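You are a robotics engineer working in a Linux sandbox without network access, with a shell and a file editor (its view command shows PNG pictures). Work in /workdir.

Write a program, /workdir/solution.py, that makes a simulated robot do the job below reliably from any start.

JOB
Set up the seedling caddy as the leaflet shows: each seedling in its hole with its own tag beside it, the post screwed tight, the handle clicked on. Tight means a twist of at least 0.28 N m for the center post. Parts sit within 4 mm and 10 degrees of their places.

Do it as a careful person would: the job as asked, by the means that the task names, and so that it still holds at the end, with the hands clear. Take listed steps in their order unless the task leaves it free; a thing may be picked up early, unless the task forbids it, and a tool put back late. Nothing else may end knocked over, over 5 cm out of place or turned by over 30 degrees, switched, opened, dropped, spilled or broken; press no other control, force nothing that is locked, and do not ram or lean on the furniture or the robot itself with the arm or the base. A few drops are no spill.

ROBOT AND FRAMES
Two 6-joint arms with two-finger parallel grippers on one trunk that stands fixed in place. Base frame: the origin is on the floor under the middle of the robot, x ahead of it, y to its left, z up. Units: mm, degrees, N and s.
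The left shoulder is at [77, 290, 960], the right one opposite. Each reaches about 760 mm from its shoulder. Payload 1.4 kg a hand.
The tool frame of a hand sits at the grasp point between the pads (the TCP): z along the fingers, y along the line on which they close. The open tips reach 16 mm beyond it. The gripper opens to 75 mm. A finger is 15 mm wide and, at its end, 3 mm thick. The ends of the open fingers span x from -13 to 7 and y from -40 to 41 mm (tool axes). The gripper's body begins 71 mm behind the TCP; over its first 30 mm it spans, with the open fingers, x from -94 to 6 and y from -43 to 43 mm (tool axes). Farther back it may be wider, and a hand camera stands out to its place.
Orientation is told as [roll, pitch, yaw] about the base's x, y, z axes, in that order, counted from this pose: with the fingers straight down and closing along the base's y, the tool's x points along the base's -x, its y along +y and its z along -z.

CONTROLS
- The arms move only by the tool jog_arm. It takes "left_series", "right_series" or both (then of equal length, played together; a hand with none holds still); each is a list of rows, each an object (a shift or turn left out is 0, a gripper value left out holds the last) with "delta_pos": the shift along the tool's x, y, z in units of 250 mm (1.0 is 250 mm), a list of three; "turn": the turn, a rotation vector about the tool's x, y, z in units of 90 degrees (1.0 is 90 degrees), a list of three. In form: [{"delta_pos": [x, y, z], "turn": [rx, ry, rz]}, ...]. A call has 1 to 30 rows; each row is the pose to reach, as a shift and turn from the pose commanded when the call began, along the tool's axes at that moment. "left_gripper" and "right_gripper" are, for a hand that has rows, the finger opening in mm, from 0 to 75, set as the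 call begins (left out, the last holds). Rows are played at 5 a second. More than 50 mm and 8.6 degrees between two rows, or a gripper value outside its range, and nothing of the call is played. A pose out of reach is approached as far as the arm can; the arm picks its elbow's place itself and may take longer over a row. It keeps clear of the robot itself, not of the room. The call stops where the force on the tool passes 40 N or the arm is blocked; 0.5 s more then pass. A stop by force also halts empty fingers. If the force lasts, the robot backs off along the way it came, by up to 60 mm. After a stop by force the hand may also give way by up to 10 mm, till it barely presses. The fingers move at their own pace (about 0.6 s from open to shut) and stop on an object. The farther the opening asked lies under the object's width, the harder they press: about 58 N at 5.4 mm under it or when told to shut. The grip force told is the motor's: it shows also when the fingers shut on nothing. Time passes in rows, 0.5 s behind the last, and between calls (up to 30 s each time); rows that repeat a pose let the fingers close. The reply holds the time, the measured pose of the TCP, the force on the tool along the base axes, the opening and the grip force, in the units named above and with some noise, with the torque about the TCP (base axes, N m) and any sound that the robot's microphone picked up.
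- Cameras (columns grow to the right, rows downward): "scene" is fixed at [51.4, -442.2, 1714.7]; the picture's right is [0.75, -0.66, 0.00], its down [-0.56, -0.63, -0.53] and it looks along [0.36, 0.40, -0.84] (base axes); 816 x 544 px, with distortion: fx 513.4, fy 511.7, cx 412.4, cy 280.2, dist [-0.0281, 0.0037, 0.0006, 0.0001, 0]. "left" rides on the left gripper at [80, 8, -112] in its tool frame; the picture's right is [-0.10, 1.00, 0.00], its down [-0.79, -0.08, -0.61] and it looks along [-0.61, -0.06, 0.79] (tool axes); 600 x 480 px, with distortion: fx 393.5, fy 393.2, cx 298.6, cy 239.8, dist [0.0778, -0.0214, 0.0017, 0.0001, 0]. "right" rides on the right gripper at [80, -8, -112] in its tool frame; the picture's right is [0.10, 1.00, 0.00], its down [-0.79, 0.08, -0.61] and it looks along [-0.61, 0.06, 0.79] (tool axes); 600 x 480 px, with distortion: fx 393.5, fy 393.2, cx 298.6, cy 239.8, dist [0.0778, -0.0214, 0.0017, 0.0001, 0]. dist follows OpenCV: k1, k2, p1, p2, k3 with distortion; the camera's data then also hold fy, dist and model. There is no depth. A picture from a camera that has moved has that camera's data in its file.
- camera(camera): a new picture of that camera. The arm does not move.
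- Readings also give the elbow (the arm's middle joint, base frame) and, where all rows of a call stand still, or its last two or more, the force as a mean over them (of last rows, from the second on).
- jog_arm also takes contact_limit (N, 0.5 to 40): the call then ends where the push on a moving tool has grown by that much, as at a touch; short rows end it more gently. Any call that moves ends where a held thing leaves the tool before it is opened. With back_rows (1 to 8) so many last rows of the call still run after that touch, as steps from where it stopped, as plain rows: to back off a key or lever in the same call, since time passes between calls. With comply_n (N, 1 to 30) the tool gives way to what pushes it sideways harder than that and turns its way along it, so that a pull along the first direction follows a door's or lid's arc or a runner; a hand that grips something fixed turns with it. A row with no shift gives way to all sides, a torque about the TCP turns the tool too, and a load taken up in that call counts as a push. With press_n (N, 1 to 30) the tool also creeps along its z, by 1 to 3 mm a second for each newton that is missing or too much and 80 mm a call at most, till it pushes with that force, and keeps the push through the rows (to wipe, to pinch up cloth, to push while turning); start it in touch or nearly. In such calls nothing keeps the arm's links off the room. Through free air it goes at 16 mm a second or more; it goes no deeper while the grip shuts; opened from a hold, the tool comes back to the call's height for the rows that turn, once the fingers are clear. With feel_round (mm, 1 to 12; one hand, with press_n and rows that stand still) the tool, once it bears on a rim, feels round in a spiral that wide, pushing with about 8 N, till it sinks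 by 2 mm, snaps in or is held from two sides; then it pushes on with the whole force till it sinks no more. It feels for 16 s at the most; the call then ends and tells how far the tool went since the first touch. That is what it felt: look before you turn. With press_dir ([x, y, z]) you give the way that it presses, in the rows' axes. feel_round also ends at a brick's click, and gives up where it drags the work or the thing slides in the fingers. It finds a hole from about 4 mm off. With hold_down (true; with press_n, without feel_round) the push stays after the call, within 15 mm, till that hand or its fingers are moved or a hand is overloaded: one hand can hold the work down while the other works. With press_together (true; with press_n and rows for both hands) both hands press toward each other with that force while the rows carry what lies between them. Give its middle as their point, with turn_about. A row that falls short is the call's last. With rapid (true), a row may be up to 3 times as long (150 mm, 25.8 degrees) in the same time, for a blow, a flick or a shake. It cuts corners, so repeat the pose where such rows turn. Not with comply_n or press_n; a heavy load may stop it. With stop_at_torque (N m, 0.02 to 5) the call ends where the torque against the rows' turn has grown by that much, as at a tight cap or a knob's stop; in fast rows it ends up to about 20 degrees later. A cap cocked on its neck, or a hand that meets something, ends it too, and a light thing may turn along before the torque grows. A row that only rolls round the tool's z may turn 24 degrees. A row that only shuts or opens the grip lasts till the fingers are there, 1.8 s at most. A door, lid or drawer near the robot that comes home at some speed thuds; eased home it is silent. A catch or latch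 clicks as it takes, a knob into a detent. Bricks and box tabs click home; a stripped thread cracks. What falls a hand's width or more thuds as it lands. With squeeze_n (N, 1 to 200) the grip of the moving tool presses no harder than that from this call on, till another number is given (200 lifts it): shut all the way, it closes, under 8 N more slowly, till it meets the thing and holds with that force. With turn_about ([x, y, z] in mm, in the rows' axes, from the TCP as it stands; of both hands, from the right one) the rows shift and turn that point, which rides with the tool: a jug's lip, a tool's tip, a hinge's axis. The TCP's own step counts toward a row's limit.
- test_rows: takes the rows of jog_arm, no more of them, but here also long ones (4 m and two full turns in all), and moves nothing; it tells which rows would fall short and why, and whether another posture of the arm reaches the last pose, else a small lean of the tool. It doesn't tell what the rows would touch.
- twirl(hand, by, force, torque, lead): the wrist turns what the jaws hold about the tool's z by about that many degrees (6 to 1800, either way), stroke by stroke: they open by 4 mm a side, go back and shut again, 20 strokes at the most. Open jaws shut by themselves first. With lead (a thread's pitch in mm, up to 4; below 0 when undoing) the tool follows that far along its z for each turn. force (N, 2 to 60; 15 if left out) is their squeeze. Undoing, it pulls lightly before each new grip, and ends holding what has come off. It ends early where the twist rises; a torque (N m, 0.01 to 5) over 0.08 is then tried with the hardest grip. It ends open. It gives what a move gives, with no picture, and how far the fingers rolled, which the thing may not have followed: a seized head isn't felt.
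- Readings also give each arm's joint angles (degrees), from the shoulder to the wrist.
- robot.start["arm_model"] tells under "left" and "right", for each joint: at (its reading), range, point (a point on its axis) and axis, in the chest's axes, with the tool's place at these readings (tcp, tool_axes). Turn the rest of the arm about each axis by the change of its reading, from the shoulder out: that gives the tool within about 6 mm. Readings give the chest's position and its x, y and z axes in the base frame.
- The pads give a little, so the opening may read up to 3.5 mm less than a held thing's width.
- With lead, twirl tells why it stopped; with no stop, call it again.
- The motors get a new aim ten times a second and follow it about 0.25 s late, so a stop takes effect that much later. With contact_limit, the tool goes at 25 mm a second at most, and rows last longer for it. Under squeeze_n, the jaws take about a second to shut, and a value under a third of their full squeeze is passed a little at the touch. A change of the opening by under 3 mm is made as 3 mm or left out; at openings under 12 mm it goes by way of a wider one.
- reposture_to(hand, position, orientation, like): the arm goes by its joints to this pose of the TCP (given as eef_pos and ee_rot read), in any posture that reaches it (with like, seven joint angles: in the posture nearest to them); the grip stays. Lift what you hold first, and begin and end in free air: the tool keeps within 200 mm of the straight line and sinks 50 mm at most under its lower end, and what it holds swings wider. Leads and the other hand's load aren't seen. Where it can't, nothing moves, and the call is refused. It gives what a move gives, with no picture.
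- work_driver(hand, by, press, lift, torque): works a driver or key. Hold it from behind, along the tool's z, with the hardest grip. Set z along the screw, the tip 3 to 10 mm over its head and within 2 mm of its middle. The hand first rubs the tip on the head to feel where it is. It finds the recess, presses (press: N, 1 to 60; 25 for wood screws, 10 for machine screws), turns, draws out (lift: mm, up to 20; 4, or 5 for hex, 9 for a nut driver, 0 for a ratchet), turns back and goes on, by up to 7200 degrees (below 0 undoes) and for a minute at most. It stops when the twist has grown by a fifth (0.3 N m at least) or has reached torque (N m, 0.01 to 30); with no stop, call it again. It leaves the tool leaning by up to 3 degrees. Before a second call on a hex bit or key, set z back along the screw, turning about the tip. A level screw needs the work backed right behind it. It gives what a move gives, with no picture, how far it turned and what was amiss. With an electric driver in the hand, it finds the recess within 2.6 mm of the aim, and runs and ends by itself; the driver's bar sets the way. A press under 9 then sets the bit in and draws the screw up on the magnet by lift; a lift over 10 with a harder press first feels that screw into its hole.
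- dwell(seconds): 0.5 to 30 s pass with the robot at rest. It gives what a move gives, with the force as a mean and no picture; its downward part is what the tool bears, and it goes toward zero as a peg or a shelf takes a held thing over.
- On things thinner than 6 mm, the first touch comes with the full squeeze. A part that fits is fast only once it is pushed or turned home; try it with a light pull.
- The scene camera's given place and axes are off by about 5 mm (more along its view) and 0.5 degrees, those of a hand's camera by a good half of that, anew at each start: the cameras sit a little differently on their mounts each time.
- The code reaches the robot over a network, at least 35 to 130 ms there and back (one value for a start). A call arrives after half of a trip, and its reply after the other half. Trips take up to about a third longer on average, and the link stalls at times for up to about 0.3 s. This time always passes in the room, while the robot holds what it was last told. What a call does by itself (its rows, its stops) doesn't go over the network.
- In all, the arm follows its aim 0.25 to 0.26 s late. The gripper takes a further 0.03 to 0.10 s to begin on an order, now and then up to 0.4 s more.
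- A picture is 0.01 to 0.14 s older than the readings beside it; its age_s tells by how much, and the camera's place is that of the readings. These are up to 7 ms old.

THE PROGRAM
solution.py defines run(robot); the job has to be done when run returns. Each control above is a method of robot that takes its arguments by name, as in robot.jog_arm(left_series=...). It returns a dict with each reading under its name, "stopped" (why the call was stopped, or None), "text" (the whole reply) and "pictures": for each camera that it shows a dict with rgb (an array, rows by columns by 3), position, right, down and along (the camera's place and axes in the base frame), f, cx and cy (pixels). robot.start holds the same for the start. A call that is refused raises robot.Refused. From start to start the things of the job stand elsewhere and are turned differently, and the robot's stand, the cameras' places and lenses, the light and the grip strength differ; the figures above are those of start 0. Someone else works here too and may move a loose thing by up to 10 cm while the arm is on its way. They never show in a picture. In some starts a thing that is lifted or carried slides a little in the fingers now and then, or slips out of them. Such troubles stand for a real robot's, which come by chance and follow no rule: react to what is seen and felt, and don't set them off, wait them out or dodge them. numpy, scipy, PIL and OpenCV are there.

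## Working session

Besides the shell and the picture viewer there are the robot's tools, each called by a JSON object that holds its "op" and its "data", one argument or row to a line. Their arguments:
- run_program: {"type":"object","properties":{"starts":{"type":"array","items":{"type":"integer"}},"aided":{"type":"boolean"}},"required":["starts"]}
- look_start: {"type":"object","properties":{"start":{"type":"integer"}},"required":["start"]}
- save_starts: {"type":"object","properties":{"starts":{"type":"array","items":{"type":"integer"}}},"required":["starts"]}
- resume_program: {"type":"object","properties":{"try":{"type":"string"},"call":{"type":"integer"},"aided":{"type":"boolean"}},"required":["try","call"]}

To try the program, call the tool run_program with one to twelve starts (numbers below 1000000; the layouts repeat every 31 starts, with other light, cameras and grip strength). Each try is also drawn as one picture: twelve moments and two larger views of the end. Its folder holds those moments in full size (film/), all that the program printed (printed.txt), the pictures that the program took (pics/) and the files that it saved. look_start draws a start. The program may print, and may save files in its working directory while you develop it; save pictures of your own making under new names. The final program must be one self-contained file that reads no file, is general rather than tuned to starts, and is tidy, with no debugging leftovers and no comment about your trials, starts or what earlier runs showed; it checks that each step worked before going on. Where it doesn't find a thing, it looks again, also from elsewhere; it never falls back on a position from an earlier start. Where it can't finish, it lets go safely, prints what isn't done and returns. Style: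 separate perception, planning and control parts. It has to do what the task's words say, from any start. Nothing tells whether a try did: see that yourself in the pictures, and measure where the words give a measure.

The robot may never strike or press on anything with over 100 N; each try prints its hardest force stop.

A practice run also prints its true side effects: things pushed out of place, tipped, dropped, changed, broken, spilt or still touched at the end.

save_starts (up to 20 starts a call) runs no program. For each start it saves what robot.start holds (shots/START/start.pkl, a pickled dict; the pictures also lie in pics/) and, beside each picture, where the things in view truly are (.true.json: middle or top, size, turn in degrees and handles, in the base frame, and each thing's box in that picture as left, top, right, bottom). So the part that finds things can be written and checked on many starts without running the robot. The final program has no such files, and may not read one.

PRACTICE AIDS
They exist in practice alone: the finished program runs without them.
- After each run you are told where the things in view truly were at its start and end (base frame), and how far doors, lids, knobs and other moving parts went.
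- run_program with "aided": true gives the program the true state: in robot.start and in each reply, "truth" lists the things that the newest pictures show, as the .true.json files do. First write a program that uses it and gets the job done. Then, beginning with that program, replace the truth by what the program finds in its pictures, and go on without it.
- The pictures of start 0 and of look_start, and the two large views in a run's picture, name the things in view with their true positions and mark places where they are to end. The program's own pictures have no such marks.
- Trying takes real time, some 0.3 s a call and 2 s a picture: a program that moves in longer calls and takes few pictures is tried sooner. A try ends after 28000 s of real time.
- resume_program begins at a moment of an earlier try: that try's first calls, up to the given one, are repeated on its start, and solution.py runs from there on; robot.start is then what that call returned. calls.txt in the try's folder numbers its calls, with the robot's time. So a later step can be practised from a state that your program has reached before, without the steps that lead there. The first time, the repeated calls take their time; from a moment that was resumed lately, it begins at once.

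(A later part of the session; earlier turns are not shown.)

```bash
cd /workdir/dev && cat src/60_control* | tail -n +331
```

```text
        shift = (self.world.caddy @ goal - thing.frame)[:3, 3]
        arm.slide(shifted(start, rise * Z), shifted(start, shift + rise * Z), step=5)
        arm.settle(shifted(start, shift + rise * Z), 1.5)
        arm.slide(shifted(start, shift))
        self.world.move_caddy(pose((arm.tool - start)[:3, 3] * (1, 1, 0)))
        self.let_go(plan)

    def hover(self, height):
        """The tool pose that holds the thing so high over its goal."""
        return shifted(self.world.caddy @ self.plan.goal, height * Z) @ inverse(self.held.in_tool)

    def offset(self):
        """Where the held thing is, counted from its goal."""
        return (self.arm.tool @ self.held.in_tool - self.world.caddy @ self.plan.goal)[:3, 3]

    def has_slid(self):
        """Whether the held thing has left the planned grasp. One that keeps seeming to is given more leeway."""
        change = change_between(self.plan.grasp, inverse(self.held.in_tool))
        return max(length(change[:3]), length(change[3:])) > max(6, 3 * self.slides)

    def replan(self, berth):
        """Plans anew for the held thing. No plan is left if there is no way."""
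        self.plan, self.slides = None, self.slides + 1
        self.plan = self.transfer(self.held, berth)

    def carry_over(self, berth):
        """Brings the held thing over its goal, and plans anew if it has slid in the fingers."""
        for _ in range(6):
            if not self.grips(self.held.shape):
                raise Trouble(f"the {self.held.name} has slipped out")
            if self.has_slid():
                self.replan(berth)
            self.go(self.hover(self.plan.berth.depth + HOVER))
            self.look()
            if self.world.base.doubted:
                raise Trouble("the caddy is not where it was")
            if not self.has_slid() and length(self.offset()[:2]) < 25:
                return
        raise Trouble(f"the {self.held.name} keeps sliding")

    def sunk(self):
        """How far the held thing is below the mouth of its berth."""
        return self.plan.berth.depth - self.offset()[2]

    def peck(self, aim):
        """Lowers the held thing onto the mouth of its berth. A snug one that begins to sink is wiggled in."""
        arm = self.arm
        arm.slide(shifted(self.hover(self.plan.berth.depth - 9), aim), step=4.5)
        if self.held.shape.snug and 1.2 < self.sunk() < 5:
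            arm.wiggle(shifted(arm.tool, -6 * Z), self.held.in_tool[:3, 3])
        if self.spotter_out:
            self.check()

    def enter(self):
        """Pecks round the mouth of a berth till the held thing goes in."""
        arm, shape, depth = self.arm, self.held.shape, self.plan.berth.depth
        arm.slide(self.hover(depth + 6))
        if shape.needs_spotter:
            self.call_spotter()
        if self.spotter_out:
            self.check()
        misses, aim = [], np.zeros(3)
        for count in range(1, 25):
            if self.has_slid():
                raise Trouble(f"the {self.held.name} has slid in the fingers")
            if not misses:
                arm.settle(self.hover(depth + 6), 0.7 * shape.leeway, self.held.in_tool[:3, 3])
            self.peck(aim)
            beside = np.any(np.abs(self.offset()[:2]) > shape.astray)
            if self.sunk() > min(4.5, 0.55 * depth) and not beside:
                return
            misses.append(self.offset())
            up = shifted(arm.tool, (11 + self.sunk()) * Z) if beside else shifted(self.hover(depth + 11), aim)
            aim = next_aim(aim, misses, shape.leeway)
            arm.slide(up, shifted(self.hover(depth + 11), aim))
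            if count % shape.pecks_per_look == 0:
                self.world.touch_caddy(0.5)
                self.check()
        raise self.failure(self.hover(0), f"the {self.held.name} does not go in")

    def is_down(self):
        """Whether the held thing is at its goal. One that seems to be below it is not where it is taken to be."""
        deepest = -6.5 if self.held.shape.yields else -4.5
        return length(self.offset()) < 6.5 and self.offset()[2] > deepest and not self.held.doubted

    def lower(self):
        """Lowers the held thing till it bears. If it is not in its place it is kept, unless that goes on happening."""
        self.arm.slide(self.hover(-3))
        self.arm.wiggle(self.hover(-3), self.held.in_tool[:3, 3])
        if not self.is_down():
            self.check()
        if not self.is_down() and self.refusals < 2:
            self.refusals += 1
            raise self.failure(self.hover(0), f"the {self.held.name} does not go down into its place")

    def set_down(self, berth):
        self.carry_over(berth)
        thing, plan = self.held, self.plan
        if plan.berth.depth:
            self.enter()
        self.lower()
        self.world.put(thing, self.world.caddy @ plan.goal, spread_of((2, 2, 1.5), (2, 2, 3)))
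        self.let_go(plan)
        if self.spotter_out:
            self.check()
        self.dismiss_spotter()

    def lay_aside(self):
        """Sets the held thing down wherever that is easiest."""
        thing, side = self.held, self.arm.side
        berths = [self.source, *Errand(self.planner, thing, self.source, side).stopovers()]
        plans = [Errand(self.planner, thing, berth, side).search([], NEVER) for berth in berths]
        self.plan = min(filter(None, plans), key=lambda plan: plan.cost, default=None)
        if self.plan:
            self.set_down(self.plan.berth)
        else:
            self.hand_back()

    def hand_back(self):
        """Lets the held thing go where it was taken, with the hand as it was then."""
        frame = self.world.caddy @ self.source.poses[0]
        tool, corners = frame @ self.taken_by.grasp, self.held.shape.corners
        slid_down = carry(frame, corners)[:, 2].min() - carry(tool @ self.held.in_tool, corners)[:, 2].min()
        tool = shifted(tool, slid_down * Z)
        self.go(shifted(tool, LIFT * Z))
        self.arm.slide(tool)
        self.world.put(self.held, frame, ASKEW)
        self.let_go(replace(self.taken_by, way_out=self.taken_by.way_in))

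    def recover(self):
        """After a trouble: notes a lost thing, and gets the hand clear."""
        arm, other, thing = self.arm, self.arm.partner, self.held
        if self.spotter_out:
            self.planner.shunned[other.side].append(other.tool)
            other.step_back()
        if not arm.command_known:
            arm.reset_command()
        arm.relax()
        if thing and thing.held and not self.grips(thing.shape):
            below = (*carry(arm.tool @ thing.in_tool, thing.shape.centre)[:2], BOARD_TOP)
            self.world.put(thing, shifted(thing.shape.resting(thing.shape.rests[0].tilt, 0.0), below), ASKEW)
        if not (thing and thing.held):
            self.held = None
            arm.set_fingers(max(arm.opening + 12, 30))
        if self.world.base:
            self.world.touch_caddy(2)
        self.dismiss_spotter()
        self.withdraw([self.held])

    def withdraw(self, without):
        self.arm.slide(self.planner.escape(self.arm.side, self.arm.tool, self.skin, without))


class Fitter(Worker):
    """Also screws the post and presses the handle on."""
    TWIST_STOP, TWIST, TWIST_SQUEEZE, HOLD_DOWN, MOST_TURNS = 0.45, 0.55, 42.0, 9.0, 8
    PUSHES = (12, 18, 24, 29, 34)

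    def screw(self, post):
        """Turns the post stroke by stroke till it is tight."""
        side, grasps = self.planner.sweep(post)
        span = self.planner.SWEEP_STEP * (len(grasps) - 1)
        self.use(side)
        middle = shifted(grasps[len(grasps) // 2], post.frame[:3, 3])
        self.go(self.planner.escape(side, middle, hand_skin(side, POST.opening), [post]), POST.opening)
        self.look()
        self.arm.slide(self.post_axis(post) @ grasps[len(grasps) // 2])
        for _ in range(int(self.MOST_TURNS * 360 / span)):
            self.arm.follow([self.arc(self.post_axis(post), grasps[0], 0, 7)])
            self.look()
            tight = self.stroke(self.post_axis(post), grasps[0], span)
            self.world.touch_caddy(1.5)
            if tight:
                self.withdraw([post])
                self.look()
                return
        raise Trouble("the post does not get tight")

    def post_axis(self, post):
        if not self.world.just_saw(post):
            raise Trouble("the post is not seen on the stud")
        height = np.clip(carry(inverse(self.world.caddy), post.frame[:3, 3])[2], POST_SEAT, POST_SEAT + THREAD)
        return pose(carry(self.world.caddy, height * Z))

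    def swing(self, grasp):
        """How far the hand has come round, clockwise from a grasp."""
        return wrapped(heading(grasp[:3, 1]) - heading(self.arm.tool[:3, 1]) - 90) + 90

    def arc(self, axis, grasp, end, step):
        angles = np.linspace(self.swing(grasp), end, int(abs(end - self.swing(grasp)) / step) + 2)
        return self.arm.readings_for(axis @ pose(axes=rot(Z, -angles)) @ grasp)

    def stroke(self, axis, grasp, span):
        """Grips, turns and lets go. Returns whether the post is tight."""
        arm, tight = self.arm, False

        def twist(end, step, **options):
            """Turns while pushing down, which keeps the caddy from turning along. Returns the twist at the end."""
            joints = self.arc(axis, grasp, min(end, span), step)
            push = arm.effort(joints, carry(axis, POST_GRIP * Z), self.HOLD_DOWN)
            arm.follow([joints], push, **options)
            return arm.reading("torque")[2]

        if length((arm.tool - axis @ grasp)[:3, 3]) > 6:
            arm.slide(axis @ grasp)
        arm.settle(axis @ grasp, 2.0)
        arm.set_fingers(0, self.TWIST_SQUEEZE)
        if not self.grips(POST):
            raise Trouble("the fingers missed the post")
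        for _ in range(30):
            if tight or self.swing(grasp) > span - 8:
                break
            felt = twist(self.swing(grasp) + 5, 2.5)
            tight = felt > self.TWIST
            if felt < self.TWIST / 2:
                twist(span, self.planner.SWEEP_STEP, stop_at_torque=self.TWIST_STOP)
        arm.relax()
        arm.set_fingers(POST.opening)
        return tight

    def press(self, handle):
        """Pushes on the handle with the shut fingertips, harder and harder till it clicks."""
        side, tool = self.planner.push(carry(handle.frame, HANDLE_TOP * Z), [handle])
        on_handle = inverse(pose(carry(handle.frame, HANDLE_TOP * Z))) @ tool
        self.use(side)
        arm = self.arm
        self.go(shifted(tool, LIFT * Z), 40)
        self.look()
        if not self.world.just_saw(handle):
            raise Trouble("the handle is not seen on the post")
        top = carry(self.world.caddy @ HANDLE_LOOSE.poses[0], HANDLE_TOP * Z)
        tool = shifted(on_handle, top)
        arm.set_fingers(0, 20)
        arm.slide(shifted(tool, 4 * Z))
        arm.settle(shifted(tool, 4 * Z), 1.5, FINGERTIP * Z)
        joints = arm.readings_for(shifted(tool, -2 * Z))
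        for push in self.PUSHES:
            arm.lean(joints + arm.effort(joints, top, push))
            if self.clicked:
                break
        arm.relax()
        self.world.touch_caddy(1.5)
        arm.slide(shifted(tool, LIFT * Z))
        arm.set_fingers(40)
        self.look()

    @property
    def clicked(self):
        return any(sound in arm.sounds for arm in self.arms.values() for sound in ("snap", "click"))
```

```bash
cd /workdir/dev && cat src/47_world*; cat dbg.py e1.py res.sh lg.sh build.sh
```

```text
# ---------------------------------------------------------------------------------------------------
# Perception: keeping track of the things
# ---------------------------------------------------------------------------------------------------

STOCK = {TRAY: 1, PLATE: 1, POST: 1, HANDLE: 1, CUP: 6, TAG: 6}
PUSHED = spread_of((5, 5, 2), (3, 3, 5))
SHOVED = spread_of((5, 5, 0.2), (0.05, 0.05, 3))
GRIPPED = spread_of((1.3, 0.5, 1.3), (1.5, 2.5, 1.5))
SLIDE, PIVOT = 7.0, 15.0
PINCH, PAD_GIVE = 8 * Z, 2.0


@dataclass(eq=False)
class Thing:
    """A part of the caddy.

    While it is held, in_tool is its pose in the hand. Taken is that pose as the fingers shut on it, gripped as the
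    last slide left it, and sighted as the hand's own camera last showed it.
    """
    shape: Shape
    frame: np.ndarray
    spread: np.ndarray
    votes: np.ndarray = field(default_factory=lambda: np.zeros(3))
    last_seen: int = 0
    doubted: bool = False
    settled: bool = False
    in_tool: np.ndarray = None
    taken: np.ndarray = None
    gripped: np.ndarray = None
    sighted: np.ndarray = None

    @property
    def kind(self):
        return KINDS[self.votes.argmax()] if self.votes.max() > 2 * np.sort(self.votes)[1] + 0.15 else None

    @property
    def name(self):
        return f"{self.kind} {self.shape.name}" if self.kind else self.shape.name

    @property
    def middle(self):
        return carry(self.frame, self.shape.centre)

    @property
    def tilt(self):
        return angle_between(self.frame[:3, 2], Z)

    @property
    def rest(self):
        return min(self.shape.rests, key=lambda rest: abs(rest.tilt - self.tilt))

    @property
    def held(self):
        return self.in_tool is not None

    @property
    def is_landmark(self):
        return self.shape in Calibration.LANDMARKS and not self.held


class World:
    """What the pictures have shown so far."""

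    def __init__(self):
        self.calibration = Calibration()
        self.things = []
        self.covered = False
        self.bystander, self.bystander_solids = None, []
        self.pictures = 0
        self.finger_fits = {1: 0, -1: 0}
        self.landmark_fits = {1: 0, -1: 0}

    def all(self, shape):
        return [thing for thing in self.things if thing.shape is shape]

    def one(self, shape):
        return next(iter(self.all(shape)), None)

    def lacks(self, shape):
        return sum(thing.held or not thing.doubted for thing in self.all(shape)) < STOCK[shape]

    def just_saw(self, thing):
        """Whether the last picture showed the thing, or the caddy on which it has its place."""
        return self.pictures in (thing.last_seen, thing.settled and self.base.last_seen)

    @property
    def base(self):
        """The thing by which the caddy is seen: the tray, or the plate once that covers it."""
        return self.one(PLATE if self.covered else TRAY)

    @property
    def bench(self):
        """The bench's frame: level, where the tray stood at first."""
        frame = self.calibration.landmark(BENCH)
        return pose((*frame[:2, 3], BOARD_TOP), rot(Z, wrapped(heading(frame[:3, 0]), 180)))

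    @property
    def caddy(self):
        """The frame of the berths, which is the tray's."""
        frame = self.base.frame @ pose(-PLATE_SEAT * self.covered * Z)
        return frame @ pose(axes=rot(Z, 180 * (frame[0, 0] < 0)))

    def over_caddy(self, points):
        return np.all(np.abs(carry(inverse(self.caddy), points)[..., :2]) < (98, 122), -1)

    def anchor(self, thing):
        """The landmark with which a thing moves."""
        if self.covered and self.over_caddy(thing.middle):
            return PLATE
        return thing.shape if thing.is_landmark else BENCH

    def riders(self):
        return [thing for thing in self.things if self.anchor(thing) is self.base.shape and not thing.held]

    def solids(self, without=()):
        placed = [(solid, thing.frame) for thing in self.things if thing not in without for solid in thing.shape.solids]
        if self.base:
            bench = self.bench
            placed += [(solid, bench) for solid in BENCH.solids]
        return placed + [(solid, np.eye(4)) for solid in TRUNK.solids] + self.bystander_solids

    def stand_by(self, stance):
        """Notes an arm that stands still over the bench while the other one moves and looks; None if there is none."""
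        self.bystander, self.bystander_solids = stance, []
        if stance:
            self.bystander_solids = arm_solids(stance.side, stance.read, self.calibration.tool(stance), stance.opening)

    def supports(self, shape):
        """Places all over the bench at which a thing could lie."""
        spacing = max(4.0, shape.radius / 14)
        x, y = grid(np.arange(-280, 230, spacing), np.arange(-620, 560, spacing))
        heights = np.where((np.abs(x + 20) < 175) & (np.abs(y) < 430), 0, TABLE_TOP - BOARD_TOP)
        places = carry(self.bench, np.column_stack([x, y, heights]))
        places[self.over_caddy(places), 2] = BOARD_TOP + (PLATE_SEAT if self.covered else TRAY_FLOOR)
        if shape is CUP:
            holes = carry(self.caddy, [(*at, 0) for at in LEAFLET])
            places[length((places[:, None] - holes)[..., :2]).min(1) < 12, 2] = BOARD_TOP + TRAY_FLOOR
        return places

    def put(self, thing, frame, spread):
        """Notes that a thing should now rest at this pose. It is doubted till a picture bears that out."""
        thing.frame, thing.spread, thing.in_tool, thing.doubted, thing.settled = frame, spread, None, True, False
        if thing.is_landmark:
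            self.calibration.place_landmark(thing.shape, frame, spread)
            if BENCH not in self.calibration.origins:
                self.calibration.copy_landmark(TRAY, BENCH)

    def cover(self):
        """Notes that the plate lies level on the tray."""
        plate, self.covered = self.one(PLATE), True
        height = self.one(TRAY).frame[2, 3] + PLATE_SEAT
        plate.frame = pose((*plate.frame[:2, 3], height), rot(Z, heading(plate.frame[:3, 0])))
        self.calibration.place_landmark(PLATE, plate.frame, spread_of((1, 1, 0.2), (0.05, 0.05, 0.3)))

    def touch_caddy(self, shift):
        """Allows for the caddy having slid by about so much."""
        self.calibration.loosen(self.base.shape, spread_of((shift, shift, 0.05), (0.02, 0.02, shift / 2)))

    def move_caddy(self, change):
        for thing in self.riders():
            thing.frame = change @ thing.frame
        self.calibration.place_landmark(self.base.shape, self.base.frame, SHOVED)


class Observer:
    """Takes one picture into the world: follows what is known, doubts what has gone, searches for what is missing."""

    def __init__(self, world, view, stance):
        self.world, self.calibration, self.view, self.stance = world, world.calibration, view, stance
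        self.holder = world.bystander or stance
        self.surprised = False

    def observe(self):
        world, side = self.world, self.stance.side
        world.pictures += 1
        self.calibration.arrive(self.stance)
        self.view.frame = self.calibration.camera(self.stance)
        self.carry_along()
        if world.finger_fits[side] < 3 and self.stance.opening > 70:
            self.fit_fingers()
        self.view.hide_fingers(self.calibration.tool(self.stance), self.stance.opening)
        if world.base:
            self.follow_caddy()
        else:
            x, y = grid(np.arange(300, 700, 14), np.arange(-250, 400, 14))
            self.search(TRAY, np.column_stack([x, y, np.full(len(x), BOARD_TOP)]))
        loose = [shape for shape in STOCK if shape is not TRAY and not (shape is PLATE and world.covered)]
        for shape in loose:
            for thing in world.all(shape):
                self.follow(thing)
        for shape in loose:
            if world.lacks(shape) and world.landmark_fits[side] >= 2:
                self.search(shape, world.supports(shape))

    def carry_along(self):
        for thing in self.world.things:
            if thing.held:
                thing.frame = self.calibration.tool(self.holder) @ thing.in_tool
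        self.world.stand_by(self.world.bystander)

    def fit_fingers(self):
        landmark = functools.partial(self.calibration.tool, self.stance)
        fit = fit_edges(self.view, lambda tool: finger_edges(self.view, tool, self.stance.opening),
                        *self.calibration.expect(self.view, self.stance, landmark), None, 30)
        if fit.quality > 0.6:
            self.calibration.absorb(self.view, self.stance, landmark, fit)
            self.world.finger_fits[self.stance.side] += 1

    def matcher(self, thing=None):
        """A matcher that is blind to the leaflet and to the other things, but for the caddy's base."""
        world = self.world
        others = [other for other in world.things
                  if other is not thing and not other.doubted and not (other.is_landmark and world.covered)]
        covers = [carry(other.frame, solid.corners) for other in others for solid in other.shape.solids]
        if world.base:
            covers.append(carry(world.bench, LEAFLET_FACE))
        return Matcher(self.view, covers)

    def vagueness(self, thing):
        """The spread that the calibration leaves in where a resting thing shows."""
        anchor, landmark = self.world.anchor(thing), self.calibration.landmark
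        if anchor not in self.calibration.origins:
            return self.calibration.expect(self.view, self.stance, lambda states: thing.frame)[1]
        on_anchor = inverse(landmark(anchor)) @ thing.frame
        return self.calibration.expect(self.view, self.stance, lambda states: landmark(anchor, states) @ on_anchor)[1]

    def measure(self, thing, disturbed=False):
        """Fits a thing's edges where it should be, or farther around if it may have been disturbed."""
        if thing.held:
            return self.measure_held(thing, disturbed)
        spread = self.vagueness(thing) + (not thing.is_landmark) * thing.spread
        if not disturbed or thing is self.world.base:
            return self.best_fit(thing, thing.frame, spread + disturbed * SHOVED)
        spread += PUSHED
        by_colour = self.matcher(thing).climb(thing.rest.patches, thing.frame, spread)[0]
        fits = [self.best_fit(thing, thing.frame, spread, [None, by_colour])]
        if thing.shape is PLATE:
            # Most of the plate's edges also match when it is taken to be one row of holes off.
            fits += [self.best_fit(thing, fits[0].frame @ pose(rows * HOLE_PITCH * Y), spread) for rows in (-1, 1)]
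        return max(fits, key=lambda fit: fit.merit)

    def measure_held(self, thing, disturbed):
        """A held thing can slide up or down and pivot between the pads, and a cup is squeezed oval."""
        holder, shape, from_aside = self.holder, thing.shape, self.holder is not self.stance
        tool, gripped = self.calibration.tool(holder), thing.sighted if from_aside else thing.gripped
        spread, starts, squash = GRIPPED.copy(), [None], np.eye(4)
        if disturbed:
            ways = np.array([[*tool[2, :3] * (SLIDE, 0, SLIDE), 0, 0, 0], [0, 0, 0, 0, PIVOT, 0],
                             [0, 0, 0, *shape.roll * gripped[:3, 1]]])
            spread += ways.T @ ways
            steps = np.column_stack(grid([-1, 0], np.linspace(-2, 2, 7), [-2, 0, 2] if shape.roll else [0]))
            starts = [tool @ thing.taken, *tool @ nudged(pose(PINCH), steps @ ways) @ pose(-PINCH) @ gripped]
        if shape.yields:
            across, along = gripped[1, :3], np.cross(gripped[1, :3], Z)
            dent = 1 - (holder.opening + PAD_GIVE) / shape.width
            squash[:3, :3] += dent * (np.outer(along, along) / 4 - np.outer(across, across))
        lever = np.eye(6)
        lever[:3, 3:] = np.radians(np.cross(np.eye(3), gripped[:3, 3] - PINCH)).T
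        lever = np.kron(np.eye(2), tool[:3, :3]) @ lever
        spread = lever @ spread @ lever.T
        if from_aside:
            spread += self.calibration.expect(self.view, self.stance,
                                              lambda states: self.calibration.tool(holder, states) @ gripped)[1]
        return self.best_fit(thing, tool @ gripped, spread, starts, squash)

    def best_fit(self, thing, expected, spread, starts=(None,), squash=np.eye(4)):
        placed = self.world.solids([thing])
        return max((fit_shape(self.view, thing.shape, placed, expected, spread, start, squash) for start in starts),
                   key=lambda fit: fit.merit)

    def follow(self, thing):
        """Returns whether the picture speaks against the thing being where it should be."""
        fit = self.measure(thing)
        loose_plate = thing.shape is PLATE and not self.world.covered
        if fit.quality < (0.8 if thing.held or loose_plate else 0.7) and fit.seen >= (90 if thing.is_landmark else 20):
            wider = self.measure(thing, disturbed=True)
            in_own_hand = thing.held and self.holder is self.stance
            better = wider.merit > 1.25 * fit.merit if loose_plate else wider.agreed > 1.15 * fit.agreed + 3
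            if wider.holds and better and (wider.quality > fit.quality + thing.shape.proof or not in_own_hand):
                fit = wider
                if thing.held:
                    thing.gripped = thing.sighted = inverse(self.calibration.tool(self.holder)) @ fit.frame
                elif loose_plate:
                    self.world.put(thing, fit.frame, PUSHED)
                elif thing.is_landmark:
                    self.calibration.loosen(thing.shape, SHOVED)
        if fit.holds:
            self.accept(thing, fit)
        gone = fit.seen >= (70 if thing.is_landmark else 25) and fit.quality < 0.45
        if gone and not thing.settled and not thing.doubted:
            thing.doubted = self.surprised = True
        return gone

    def follow_caddy(self):
        """Follows the caddy's base, and searches round its old place if it has gone."""
        world, base, plate = self.world, self.world.base, self.world.one(PLATE)
        hidden = plate not in (None, base) and not plate.held and length((plate.frame - base.frame)[:2, 3]) < 10
        if hidden or not self.follow(base):
            return
        base.doubted = True
        floor = carry(base.frame, base.shape.corners)[:, 2].min()
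        x, y = grid(np.arange(-130, 131, 10), np.arange(-130, 131, 10))
        places = np.column_stack([x, y, 0 * x]) + (*base.frame[:2, 3], floor)
        for frame, _ in Matcher(self.view).search(base.shape, base.rest, places, 2):
            yaw = wrapped(heading(frame[:3, 0]) - heading(base.frame[:3, 0]), 180)
            change = nudged(base.frame, (*(frame - base.frame)[:2, 3], 0, 0, 0, yaw)) @ inverse(base.frame)
            placed = [(solid, change @ thing.frame) for thing in world.riders() if thing is not base
                      for solid in thing.shape.solids]
            fit = fit_shape(self.view, base.shape, placed, change @ base.frame, SHOVED + self.vagueness(base))
            if fit.quality > 0.7 and fit.agreed > 80:
                world.move_caddy(change)
                self.accept(base, fit)
                return

    def accept(self, thing, fit):
        thing.last_seen, thing.doubted = self.world.pictures, False
        if thing.is_landmark:
            self.recalibrate(thing.shape, fit)
        elif thing.held:
            thing.frame, thing.in_tool = fit.frame, inverse(self.calibration.tool(self.holder)) @ fit.frame
            if self.holder is self.stance:
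                thing.sighted = thing.in_tool
        else:
            loose = fit.spread + self.vagueness(thing) + spread_of(1.5, 1.5)
            thing.frame = fit.frame
            thing.spread = np.linalg.inv(np.linalg.inv(loose) + np.linalg.inv(thing.rest.spread))
        if thing.shape.kind_colours:
            thing.votes = thing.votes + kind_votes(self.view, thing.shape, thing.frame, self.world.solids([thing]))

    def recalibrate(self, shape, fit):
        """Takes a landmark's fit into the calibration. Each thing keeps its pose against its anchor."""
        world, landmark = self.world, self.calibration.landmark
        anchors = [world.anchor(thing) for thing in world.things]
        on_anchors = [inverse(landmark(anchor)) @ thing.frame for thing, anchor in zip(world.things, anchors)]
        self.calibration.absorb(self.view, self.stance, functools.partial(landmark, shape), fit)
        world.landmark_fits[self.stance.side] += fit.agreed > 80
        for thing, anchor, on_anchor in zip(world.things, anchors, on_anchors):
            thing.frame = landmark(anchor) @ on_anchor
        self.carry_along()

    def search(self, shape, places):
        world = self.world
        for rest in shape.rests:
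            for frame, score in self.matcher().search(shape, rest, places, STOCK[shape] + 3):
                if score > 0.3 and world.lacks(shape) and self.matcher().score(rest.patches, frame[None])[0] > 0.3:
                    middle = carry(frame, shape.centre)
                    support = places[length((places - middle)[:, :2]).argmin(), 2]
                    laid = shape.resting(rest.tilt, heading(-frame[:3, 2] if rest.tilt else frame[:3, 0]))
                    self.consider(Thing(shape, shifted(laid, (*middle[:2], support)), rest.spread), frame)

    def consider(self, thing, start):
        """Lets a find join the world if its edges bear it out. It takes the place of a doubted thing."""
        world, shape = self.world, thing.shape
        doubted = [other for other in world.all(shape) if other.doubted and not other.held]
        spread = thing.spread + self.vagueness(thing)
        fit = fit_shape(self.view, shape, world.solids(doubted), thing.frame, spread, start)
        votes = kind_votes(self.view, shape, fit.frame, []) if shape.kind_colours else np.ones(1)
        gaps = {other: length(other.middle - carry(fit.frame, shape.centre)) for other in world.all(shape)}
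        twice = any(gap < 25 for other, gap in gaps.items() if other not in doubted)
        if fit.quality < 0.78 or fit.agreed <= max(20, 0.7 * shape.radius) or votes.max() < 0.15 or twice:
            return
        same = [other for other in doubted if gaps[other] < 25]
        akin = [other for other in doubted if other.kind in (None, KINDS[votes.argmax()])]
        if same or len(gaps) == STOCK[shape]:
            if not same + akin:
                return
            world.things.remove(min(same or akin, key=gaps.get))
        world.things.append(thing)
        world.put(thing, thing.frame, thing.spread)
        self.accept(thing, fit)


# ---- dev only ----
import pickle, time, io, base64, zlib, os
import builtins
def print(*a,**k):
    with open('log.txt','a') as f: builtins.print(*a,file=f)
np.set_printoptions(precision=2,suppress=True,linewidth=190)
SHAPES={s.name:s for s in (TRAY,PLATE,CUP,TAG,POST,HANDLE,BENCH,TRUNK)}
BERTHS=[PLATE_BERTH,*CUP_BERTHS,*TAG_BERTHS,POST_BERTH,HANDLE_BERTH,HANDLE_ANY_WAY,POST_LOOSE,HANDLE_LOOSE]
CLASSES={c.__name__:c for c in list(globals().values()) if isinstance(c,type) and c.__module__==__name__}
class DBG: robot=None;calls=0;truth=None;pics=0;t0=time.time();job=None;quiet=False;fits=[];log=[]
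class Pk(pickle.Pickler):
    def persistent_id(s,o):
        if isinstance(o,Shape): return ('s',o.name)
        if o is DBG.robot: return ('r',)
        if DBG.robot is not None and o is DBG.robot.Refused: return ('f',)
        if isinstance(o,type) and o.__name__ in CLASSES: return ('c',o.__name__)
        for i,b in enumerate(BERTHS):
            if o is b: return ('b',i)
class Up(pickle.Unpickler):
    def persistent_load(s,p): return (DBG.robot.Refused if DBG.robot else Trouble) if p[0]=='f' else SHAPES[p[1]] if p[0]=='s' else DBG.robot if p[0]=='r' else BERTHS[p[1]] if p[0]=='b' else CLASSES[p[1]]
def dumps(o):
    f=io.BytesIO();Pk(f).dump(o);return f.getvalue()
def mark(name,*extra):
    open('mark_%s.pkl'%name,'wb').write(dumps((DBG.calls,DBG.job,extra)));print('MARK',name,'call',DBG.calls)
def restore(robot,blob):
    DBG.robot=Spy(robot);DBG.calls,DBG.job,extra=Up(io.BytesIO(zlib.decompress(base64.b64decode(blob)))).load();return (DBG.job,*extra)
class Spy:
    def __init__(s,r): s.r=r;s.Refused=r.Refused;s.start={k:v for k,v in r.start.items() if k not in('pictures','truth')}
    def __getattr__(s,n):
        def f(**k):
            r=getattr(s.r,n)(**k);DBG.calls+=1;DBG.last=r
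            if n=='camera': DBG.truth=r.get('truth');DBG.pic=r['pictures'][k['camera']];return r
            DBG.clock=r.get('clock')
            snd={k:v for k,v in r.items() if not k.startswith(('left','right','chest','clock','text','stopped','pictures','truth','stops'))}
            if 'out of reach' in r.get('text',''): print('   ! SHORT',DBG.calls,[l for l in r['text'].split('\n') if 'out of reach' in l])
            if r.get('stopped') or snd: print('   !',DBG.calls,r.get('stopped'),snd)
            return {k:v for k,v in r.items() if k not in('pictures','truth')}
        return f
def true_err(w,t):
    T=DBG.truth or [];b=[x for x in T if 'board' in x['name']]
    if b: DBG.board=np.array(b[0]['centre'],float)
    c=[x for x in T if t.shape.name in x['name']]
    if not c or not hasattr(DBG,'board'): return ''
    m=carry(inverse(w.bench)@t.frame,{CUP:44*Z,PLATE:3.5*Z}.get(t.shape,t.shape.centre))
    o=np.array([DBG.board[0]+20,DBG.board[1],750]);x=min(c,key=lambda x:length(x['centre']-o-m))
    return 'true %s yaw %s tilt %s err %s'%(x['centre']-o,x.get('yaw'),x.get('tilt'),m-(x['centre']-o))
def tell(t,tag=''):
    w=DBG.job.world;f=inverse(w.bench)@t.frame
    print('  ',tag,t.name,'seen' if w.just_saw(t) else 'UNSEEN',f[:3,3],'yaw %.1f tilt %.1f'%(heading(f[:3,0]),t.tilt),true_err(w,t))
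def overlay(w,v):
    im=np.clip(v.rgb,0,255).astype(np.uint8).copy();im=cv2.resize(im,None,fx=2,fy=2,interpolation=cv2.INTER_CUBIC)
    for t in w.things:
        for u in v.pixels(edges_of(v,t.shape,t.frame,w.solids([t]))[0]): cv2.circle(im,tuple(np.round((u+.5)*2-.5).astype(int).tolist()),1,(0,255,255) if w.just_saw(t) else (255,0,0),-1)
    return im
_measure=Observer.measure
def measure(s,t,*a,**k):
    f=_measure(s,t,*a,**k);DBG.fits.append((t,f));return f
Observer.measure=measure
_observe=Observer.observe
def observe(s):
    w=s.world;DBG.fits=[];t0=time.time()
    if DBG.keep: open('obs_%03d.pkl'%(w.pictures+1),'wb').write(dumps((w,DBG.pic,s.stance,DBG.truth)))
    _observe(s)
    print(' pic %d c%d %s %.1fs'%(w.pictures,DBG.calls,'LR'[s.stance.side<0],time.time()-t0),len(w.things),''.join(t.shape.name[:2].title() for t in w.things if w.just_saw(t)),'|',' '.join('%s:%d/%d'%(t.shape.name[:2],f.agreed,f.seen) for t,f in DBG.fits if f.seen>12 and (f.quality<.7 or t.in_tool is not None or t.is_landmark)),'DOUBT '+','.join(t.name for t in w.things if t.doubted) if any(t.doubted for t in w.things) else '')
    cv2.imwrite('ov_%03d.jpg'%w.pictures,overlay(w,s.view)[:760,:,::-1],[1,85])
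DBG.keep=True
Observer.observe=observe
def begin(robot):
    DBG.robot=Spy(robot);DBG.job=Job(DBG.robot);return DBG.job
def off(arm,tool,point=np.zeros(3)): return np.r_[carry(arm.tool,point)-carry(tool,point),change_between(tool,arm.tool)[3:]]

def wrap(cls,name,after=None,before=None):
    f=getattr(cls,name)
    def g(s,*a,**k):
        if before: before(s,*a)
        r=f(s,*a,**k)
        if after: after(s,r,*a)
        return r
    setattr(cls,name,g)
def _plan(s,p,thing,berth):
    a=(thing.frame@p.grasp)[:3,2];b=(s.world.caddy@p.goal@p.grasp)[:3,2]
    print('PLAN t=%.0f'%DBG.clock,thing.name,'LR'[p.side<0],'cost %.1f tilt %.0f>%.0f az %.0f>%.0f'%(p.cost,angle_between(a,-Z),angle_between(b,-Z),heading(a),heading(b)),p.goal[:3,3],'' if p.berth is berth else 'STOPOVER');tell(thing,'before')
wrap(Worker,'approach',_plan)
wrap(Worker,'take',lambda s,r,t,b:(print('    width',s.arm.opening,s.arm.reading('finger_force'),change_between(inverse(s.plan.grasp),t.in_tool)),tell(t,'held')))
wrap(Worker,'set_down',lambda s,r,b:tell(DBG.carried,'after'),lambda s,b:setattr(DBG,'carried',s.held))
def go_on(j,first,last=99):
    w=j.world
    for i,(name,step) in list(enumerate(j.steps()))[first:last]:
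        print('STEP',i,name,'t=%.0f'%getattr(DBG,'clock',0),'real %.0f'%(time.time()-DBG.t0))
        if not j.persist(step): print('FAILED',name);break
        if i==0:
            for t in w.things[1:]: tell(t)
        mark('s%d'%(i+1))
    any(j.persist(functools.partial(j.clear_hands,way)) for way in (j.lay_aside,j.hand_back))
    if DBG.truth:
        for t in w.things[1:]: tell(t)
    print('END t=%.0f real %.0f'%(DBG.clock,time.time()-DBG.t0))
wrap(Worker,'drag',lambda s,r,t,shift,rise:(print('   dragged',shift),tell(s.world.base)))
wrap(Worker,'peck',lambda s,r,aim:(print('     peck',aim[:2],s.offset()[:2],'%.1f'%s.sunk(),s.arm.reading('contact_force')),s.spotter_out and tell(s.held,'spotted')))
wrap(Worker,'lower',lambda s,r:print('     down',s.offset(),s.arm.reading('contact_force')))
wrap(Fitter,'stroke',lambda s,r,*a:(print('     stroke',r),tell(s.world.one(POST))))
_fol=Arm.follow
def _follow(s,legs,extra=0.0,**k):
    _fol(s,legs,extra,**k)
    if np.ndim(extra): print('     twist',s.reading('torque'),s.reading('contact_force'),s.opening)
Arm.follow=_follow
def run(robot):
    j=begin(robot);go_on(j,0)
#!/bin/sh
# res.sh RUN MARK exp.py
cd /workdir/dev
python3 - "$1" "$2" <<'P' > /tmp/blob.py
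import sys,glob,zlib,base64
f=glob.glob('/workdir/runs/%s*/mark_%s.pkl'%(sys.argv[1],sys.argv[2]))[0]
print('BLOB=%r'%base64.b64encode(zlib.compress(open(f,'rb').read())).decode())
P
shift; shift
./build.sh dbg.py /tmp/blob.py "$@"
grep -h MARK /workdir/runs/*/printed.txt | tail -0
#!/bin/sh
# lg.sh RUN_START FIRSTSTEP [LASTSTEP] [pics]
f=$(ls /workdir/runs/$1*/log.txt 2>/dev/null || ls /workdir/runs/$1*/printed.txt)
awk -v a=$2 -v b=${3:-$2} '/^STEP/{p=($2>=a&&$2<=b)} p' $f | grep -v "^MARK" | { if [ -z "$4" ]; then grep -v "^ pic"; else cat; fi; } | sed 's/  */ /g' | uniq -c | sed 's/^ *1 //' | cut -c1-170
#!/bin/sh
# build.sh [extra files...]  -> /workdir/solution.py ; always refreshes dev/sol.py
cd /workdir/dev
cat src/*.py > sol.py
cat sol.py "$@" > ../solution.py
```

```bash
cd /workdir/dev && ./build.sh && ./lg.sh 048_start231 9 15 | head -120
```

```text
STEP 9 set a mustard tag t=414 real 382
PLAN t=429 mustard tag L cost 0.1 tilt 11>10 az -1>-1 [85. 80. 30.] 
 before mustard tag seen [-153.78 -190.57 -0.1 ] yaw -0.1 tilt 0.7 true [-155. -190. 28.] yaw -90.0 tilt 0 err [ 0.89 -0.44 -0.11]
 width 37.0 23.1 [-0.27 -0.19 0.74 -0.08 0.73 -0.4 ]
 held mustard tag seen [-153.39 -190.18 33.59] yaw 0.3 tilt 0.2 true [-155. -190. 62.] yaw -90.0 tilt 0 err [ 1.57 -0.07 -0.41]
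 peck [0. 0.] [ 0.91 -0.68] -2.0 [-0.9, 0.2, 5.4]
 spotted mustard tag seen [87.08 78.32 43.9 ] yaw -0.5 tilt 0.7 true [87. 81. 71.] yaw -90.0 tilt 1 err [-0.27 -2.73 0.9 ]
 peck [-0.85 0.69] [1.36 0.2 ] -1.3 [1.5, 0.1, 6.8]
 spotted mustard tag seen [87.56 79.2 43.27] yaw -0.5 tilt 1.1 true [87. 81. 71.] yaw -90.0 tilt 1 err [ 0.04 -1.78 0.26]
 peck [-2.22 0.76] [-5.19 -0.16] -1.5 [1.2, 0.6, 6.0]
 spotted mustard tag seen [81. 78.86 43.41] yaw -0.7 tilt 1.5 true [82. 81. 71.] yaw -91.0 tilt 0 err [-0.28 -2.37 0.4 ]
 peck [0.18 1.08] [ 1.82 -0.57] -1.8 [0.6, -0.2, 6.1]
 spotted mustard tag seen [87.93 78.49 43.76] yaw -0.6 tilt 1.1 true [87. 80. 71.] yaw -91.0 tilt 2 err [ 0.39 -1.46 0.76]
 peck [-1.51 1.69] [-1.72 -0.25] 11.4 [2.2, 0.1, -0.1]
 spotted mustard tag seen [84.3 78.85 30.58] yaw -0.6 tilt 0.5 true [84. 81. 59.] yaw -91.0 tilt 1 err [ 0.54 -2.17 -0.42]
 down [-0.84 -0.11 0.33] [1.8, -0.5, 2.0]
 after mustard tag seen [86.49 78.68 30.04] yaw -1.1 tilt 0.6 true [86. 80. 58.] yaw -91.0 tilt 1 err [ 0.76 -1.19 0.03]
STEP 10 set a collard tag t=504 real 487
PLAN t=509 collard tag L cost 1.6 tilt 40>40 az 0>-1 [85. 0. 30.] 
 before collard tag seen [-104.04 -359.61 -0.16] yaw 0.2 tilt 0.1 true [-105. -360. 28.] yaw -90.0 tilt 0 err [ 1. 0.41 -0.16]
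 width 37.7 23.4 [-1.78 -3.13 -0.89 3.22 -0.12 -2.25]
 held collard tag seen [-102.8 -360.67 33.45] yaw -0.3 tilt 3.5 true [-105. -359. 61.] yaw -90.0 tilt 4 err [2.15 0.05 0.4 ]
 peck [0. 0.] [0.63 0.8 ] 8.2 [-0.2, 0.0, 1.5]
 spotted collard tag seen [85.95 -1.02 33.79] yaw -0.5 tilt 0.5 true [84. -1. 64.] yaw -92.0 tilt 1 err [ 1.77 0.1 -2.21]
 down [ 1.87 0.97 -1.15] [2.6, -0.2, -0.4]
 after collard tag seen [85.48 -1.76 30.14] yaw -1.8 tilt 0.3 true [85. -1. 58.] yaw -92.0 tilt 0 err [ 0.64 -0.79 0.14]
STEP 11 set a kohlrabi tag t=566 real 559
PLAN t=575 kohlrabi tag R cost 3.6 tilt 20>20 az 1>-1 [-85. -80. 30.] STOPOVER
 before kohlrabi tag seen [-154.36 -359.31 -0.27] yaw 0.2 tilt 0.3 true [-155. -360. 28.] yaw -90.0 tilt 0 err [ 0.54 0.57 -0.27]
 width 37.4 22.9 [ 0.69 -0.49 0.28 0.83 0.29 0.37]
 held kohlrabi tag seen [-153.56 -358.57 35.5 ] yaw -0.3 tilt 0.6 true [-155. -359. 64.] yaw -90.0 tilt 0 err [ 1.17 0.35 -0.5 ]
 peck [0. 0.] [0.75 0.3 ] -0.0 [0.3, 1.4, 4.6]
 spotted kohlrabi tag seen [-85.46 -78.8 41.99] yaw -0.4 tilt 0.6 true [-85. -79. 70.] yaw -90.0 tilt 1 err [-0.51 -0.07 -0.02]
 peck [-0.95 -0.42] [0.4 0.01] 2.3 [0.1, 0.8, 1.4]
 spotted kohlrabi tag seen [-85.81 -79.1 39.64] yaw -1.3 tilt 0.2 true [-86. -79. 67.] yaw -90.0 tilt 0 err [ 0.13 -0.02 0.64]
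 peck [-2.07 -0.43] [-0.26 -1.34] 6.3 [0.4, 1.1, 1.5]
 spotted kohlrabi tag seen [-86.49 -80.45 35.68] yaw -0.9 tilt 0.3 true [-87. -80. 64.] yaw -90.0 tilt 1 err [ 0.42 -0.55 -0.32]
 down [ 1.08 -0.25 -0.05] [0.9, 1.2, 2.2]
 after kohlrabi tag seen [-85.73 -79.06 29.83] yaw -0.3 tilt 0.0 true [-86. -79. 58.] yaw -90.0 tilt 0 err [ 0.27 -0.07 -0.17]
PLAN t=642 kohlrabi tag L cost 0.3 tilt 20>20 az -1>-1 [ 85. -80. 30.] 
 before kohlrabi tag seen [-85.29 -78.99 29.57] yaw -0.8 tilt 0.2 true [-86. -79. 58.] yaw -90.0 tilt 0 err [ 0.63 0.09 -0.43]
 width 37.4 20.4 [-1.76 0.12 -0.95 -0.35 -0.12 -0.73]
 held kohlrabi tag seen [-83.82 -79.85 65.7 ] yaw -0.1 tilt 0.3 true [-84. -80. 94.] yaw -90.0 tilt 0 err [ 0.05 0.13 -0.3 ]
 peck [0. 0.] [-1.09 -0.22] 10.2 [2.6, -0.2, 0.7]
 spotted kohlrabi tag seen [ 82.96 -81.12 31.79] yaw -1.0 tilt 0.5 true [ 83. -80. 59.] yaw -91.0 tilt 1 err [-0.24 -1. 0.79]
 down [ 0.56 -0.12 0.04] [0.9, -0.6, 1.6]
 after kohlrabi tag seen [ 84.51 -80.98 30.15] yaw -0.4 tilt 0.4 true [ 85. -80. 58.] yaw -90.0 tilt 0 err [-0.33 -0.91 0.14]
STEP 12 set a collard tag t=689 real 705
PLAN t=692 collard tag L cost 0.0 tilt 1>0 az -41>-5 [-85. 80. 30.] 
 before collard tag seen [-104.6 -190.79 -0.36] yaw -0.1 tilt 0.5 true [-105. -190. 28.] yaw -90.0 tilt 0 err [ 0.22 -0.62 -0.36]
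 width 37.0 23.4 [ 2.48 0.19 1.68 -0.15 0.58 0.05]
 held collard tag seen [-106.31 -189.05 30.86] yaw -0.1 tilt 0.2 true [-106. -188. 59.] yaw -90.0 tilt 0 err [-0.24 -0.98 -0.14]
 peck [0. 0.] [2.03 0.19] -1.6 [0.5, 1.0, 7.9]
 spotted collard tag seen [-82.11 80.64 43.42] yaw -0.6 tilt 0.6 true [-82. 81. 71.] yaw -90.0 tilt 0 err [-0.4 -0.39 0.42]
 peck [-1.42 -0.13] [-1.05 0.15] 8.6 [0.2, 0.1, 1.0]
 spotted collard tag seen [-85.22 80.62 33.17] yaw -0.2 tilt 0.4 true [-85. 82. 61.] yaw -89.0 tilt 0 err [-0.12 -1.22 0.17]
 down [-0. -0.75 0.23] [2.3, -0.3, 2.8]
 after collard tag seen [-84.14 81.62 29.64] yaw 0.4 tilt 0.4 true [-84. 82. 58.] yaw -90.0 tilt 0 err [-0.2 -0.18 -0.36]
STEP 13 set a kohlrabi tag t=757 real 785
PLAN t=761 kohlrabi tag L cost 0.0 tilt 1>0 az -66>-21 [-85. 0. 30.] 
 before kohlrabi tag seen [-154.44 -275.45 -0.22] yaw -0.1 tilt 0.6 true [-155. -275. 28.] yaw -90.0 tilt 0 err [ 0.45 -0.2 -0.22]
 width 37.4 23.0 [ 0.62 -1.73 -2.33 2.06 0.06 -0.05]
 held kohlrabi tag seen [-155.18 -274.01 34.97] yaw 0.2 tilt 2.4 true [-155. -273. 62.] yaw -90.0 tilt 3 err [-0.16 0.16 0.94]
 peck [0. 0.] [-0.57 -0.53] 10.0 [1.4, 0.1, 1.2]
 spotted kohlrabi tag seen [-85.84 0.63 31.8 ] yaw -0.6 tilt 0.9 true [-85. 2. 60.] yaw -90.0 tilt 1 err [-0.42 -1.2 -0.21]
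 down [-0.12 -1.18 0.46] [3.1, -2.1, 3.8]
 after kohlrabi tag seen [-85.03 1.96 29.78] yaw 0.7 tilt 0.1 true [-84. 2. 58.] yaw -90.0 tilt 0 err [-0.98 -0.02 -0.22]
STEP 14 set a mustard tag t=810 real 848
PLAN t=813 mustard tag L cost 0.1 tilt 10>10 az -2>-0 [-85. -80. 30.] 
 before mustard tag seen [-104.94 -275.19 -0.43] yaw 179.9 tilt 0.6 true [-105. -275. 28.] yaw -90.0 tilt 0 err [-0.13 0. -0.43]
 width 37.4 23.4 [-1.09 -1.77 -2.72 2.12 -0.22 -0.73]
 held mustard tag seen [-105.06 -274.83 36.53] yaw -179.6 tilt 2.4 true [-105. -274. 65.] yaw -90.0 tilt 2 err [-0.35 0.3 -0.5 ]
 peck [0. 0.] [0.39 0.48] 9.3 [-0.4, -0.3, 1.1]
 spotted mustard tag seen [-85.67 -78.35 32.5 ] yaw -180.0 tilt 0.3 true [-85. -78. 60.] yaw -91.0 tilt 1 err [-0.8 -0.39 0.5 ]
 down [-0.1 -1.36 1.04] [2.4, -1.1, 4.3]
 after mustard tag seen [-85.66 -79.22 30.47] yaw 176.9 tilt 1.8 true [-85. -79. 58.] yaw -92.0 tilt 0 err [0.07 0.24 0.46]
STEP 15 check the seedlings and tags t=859 real 909
```

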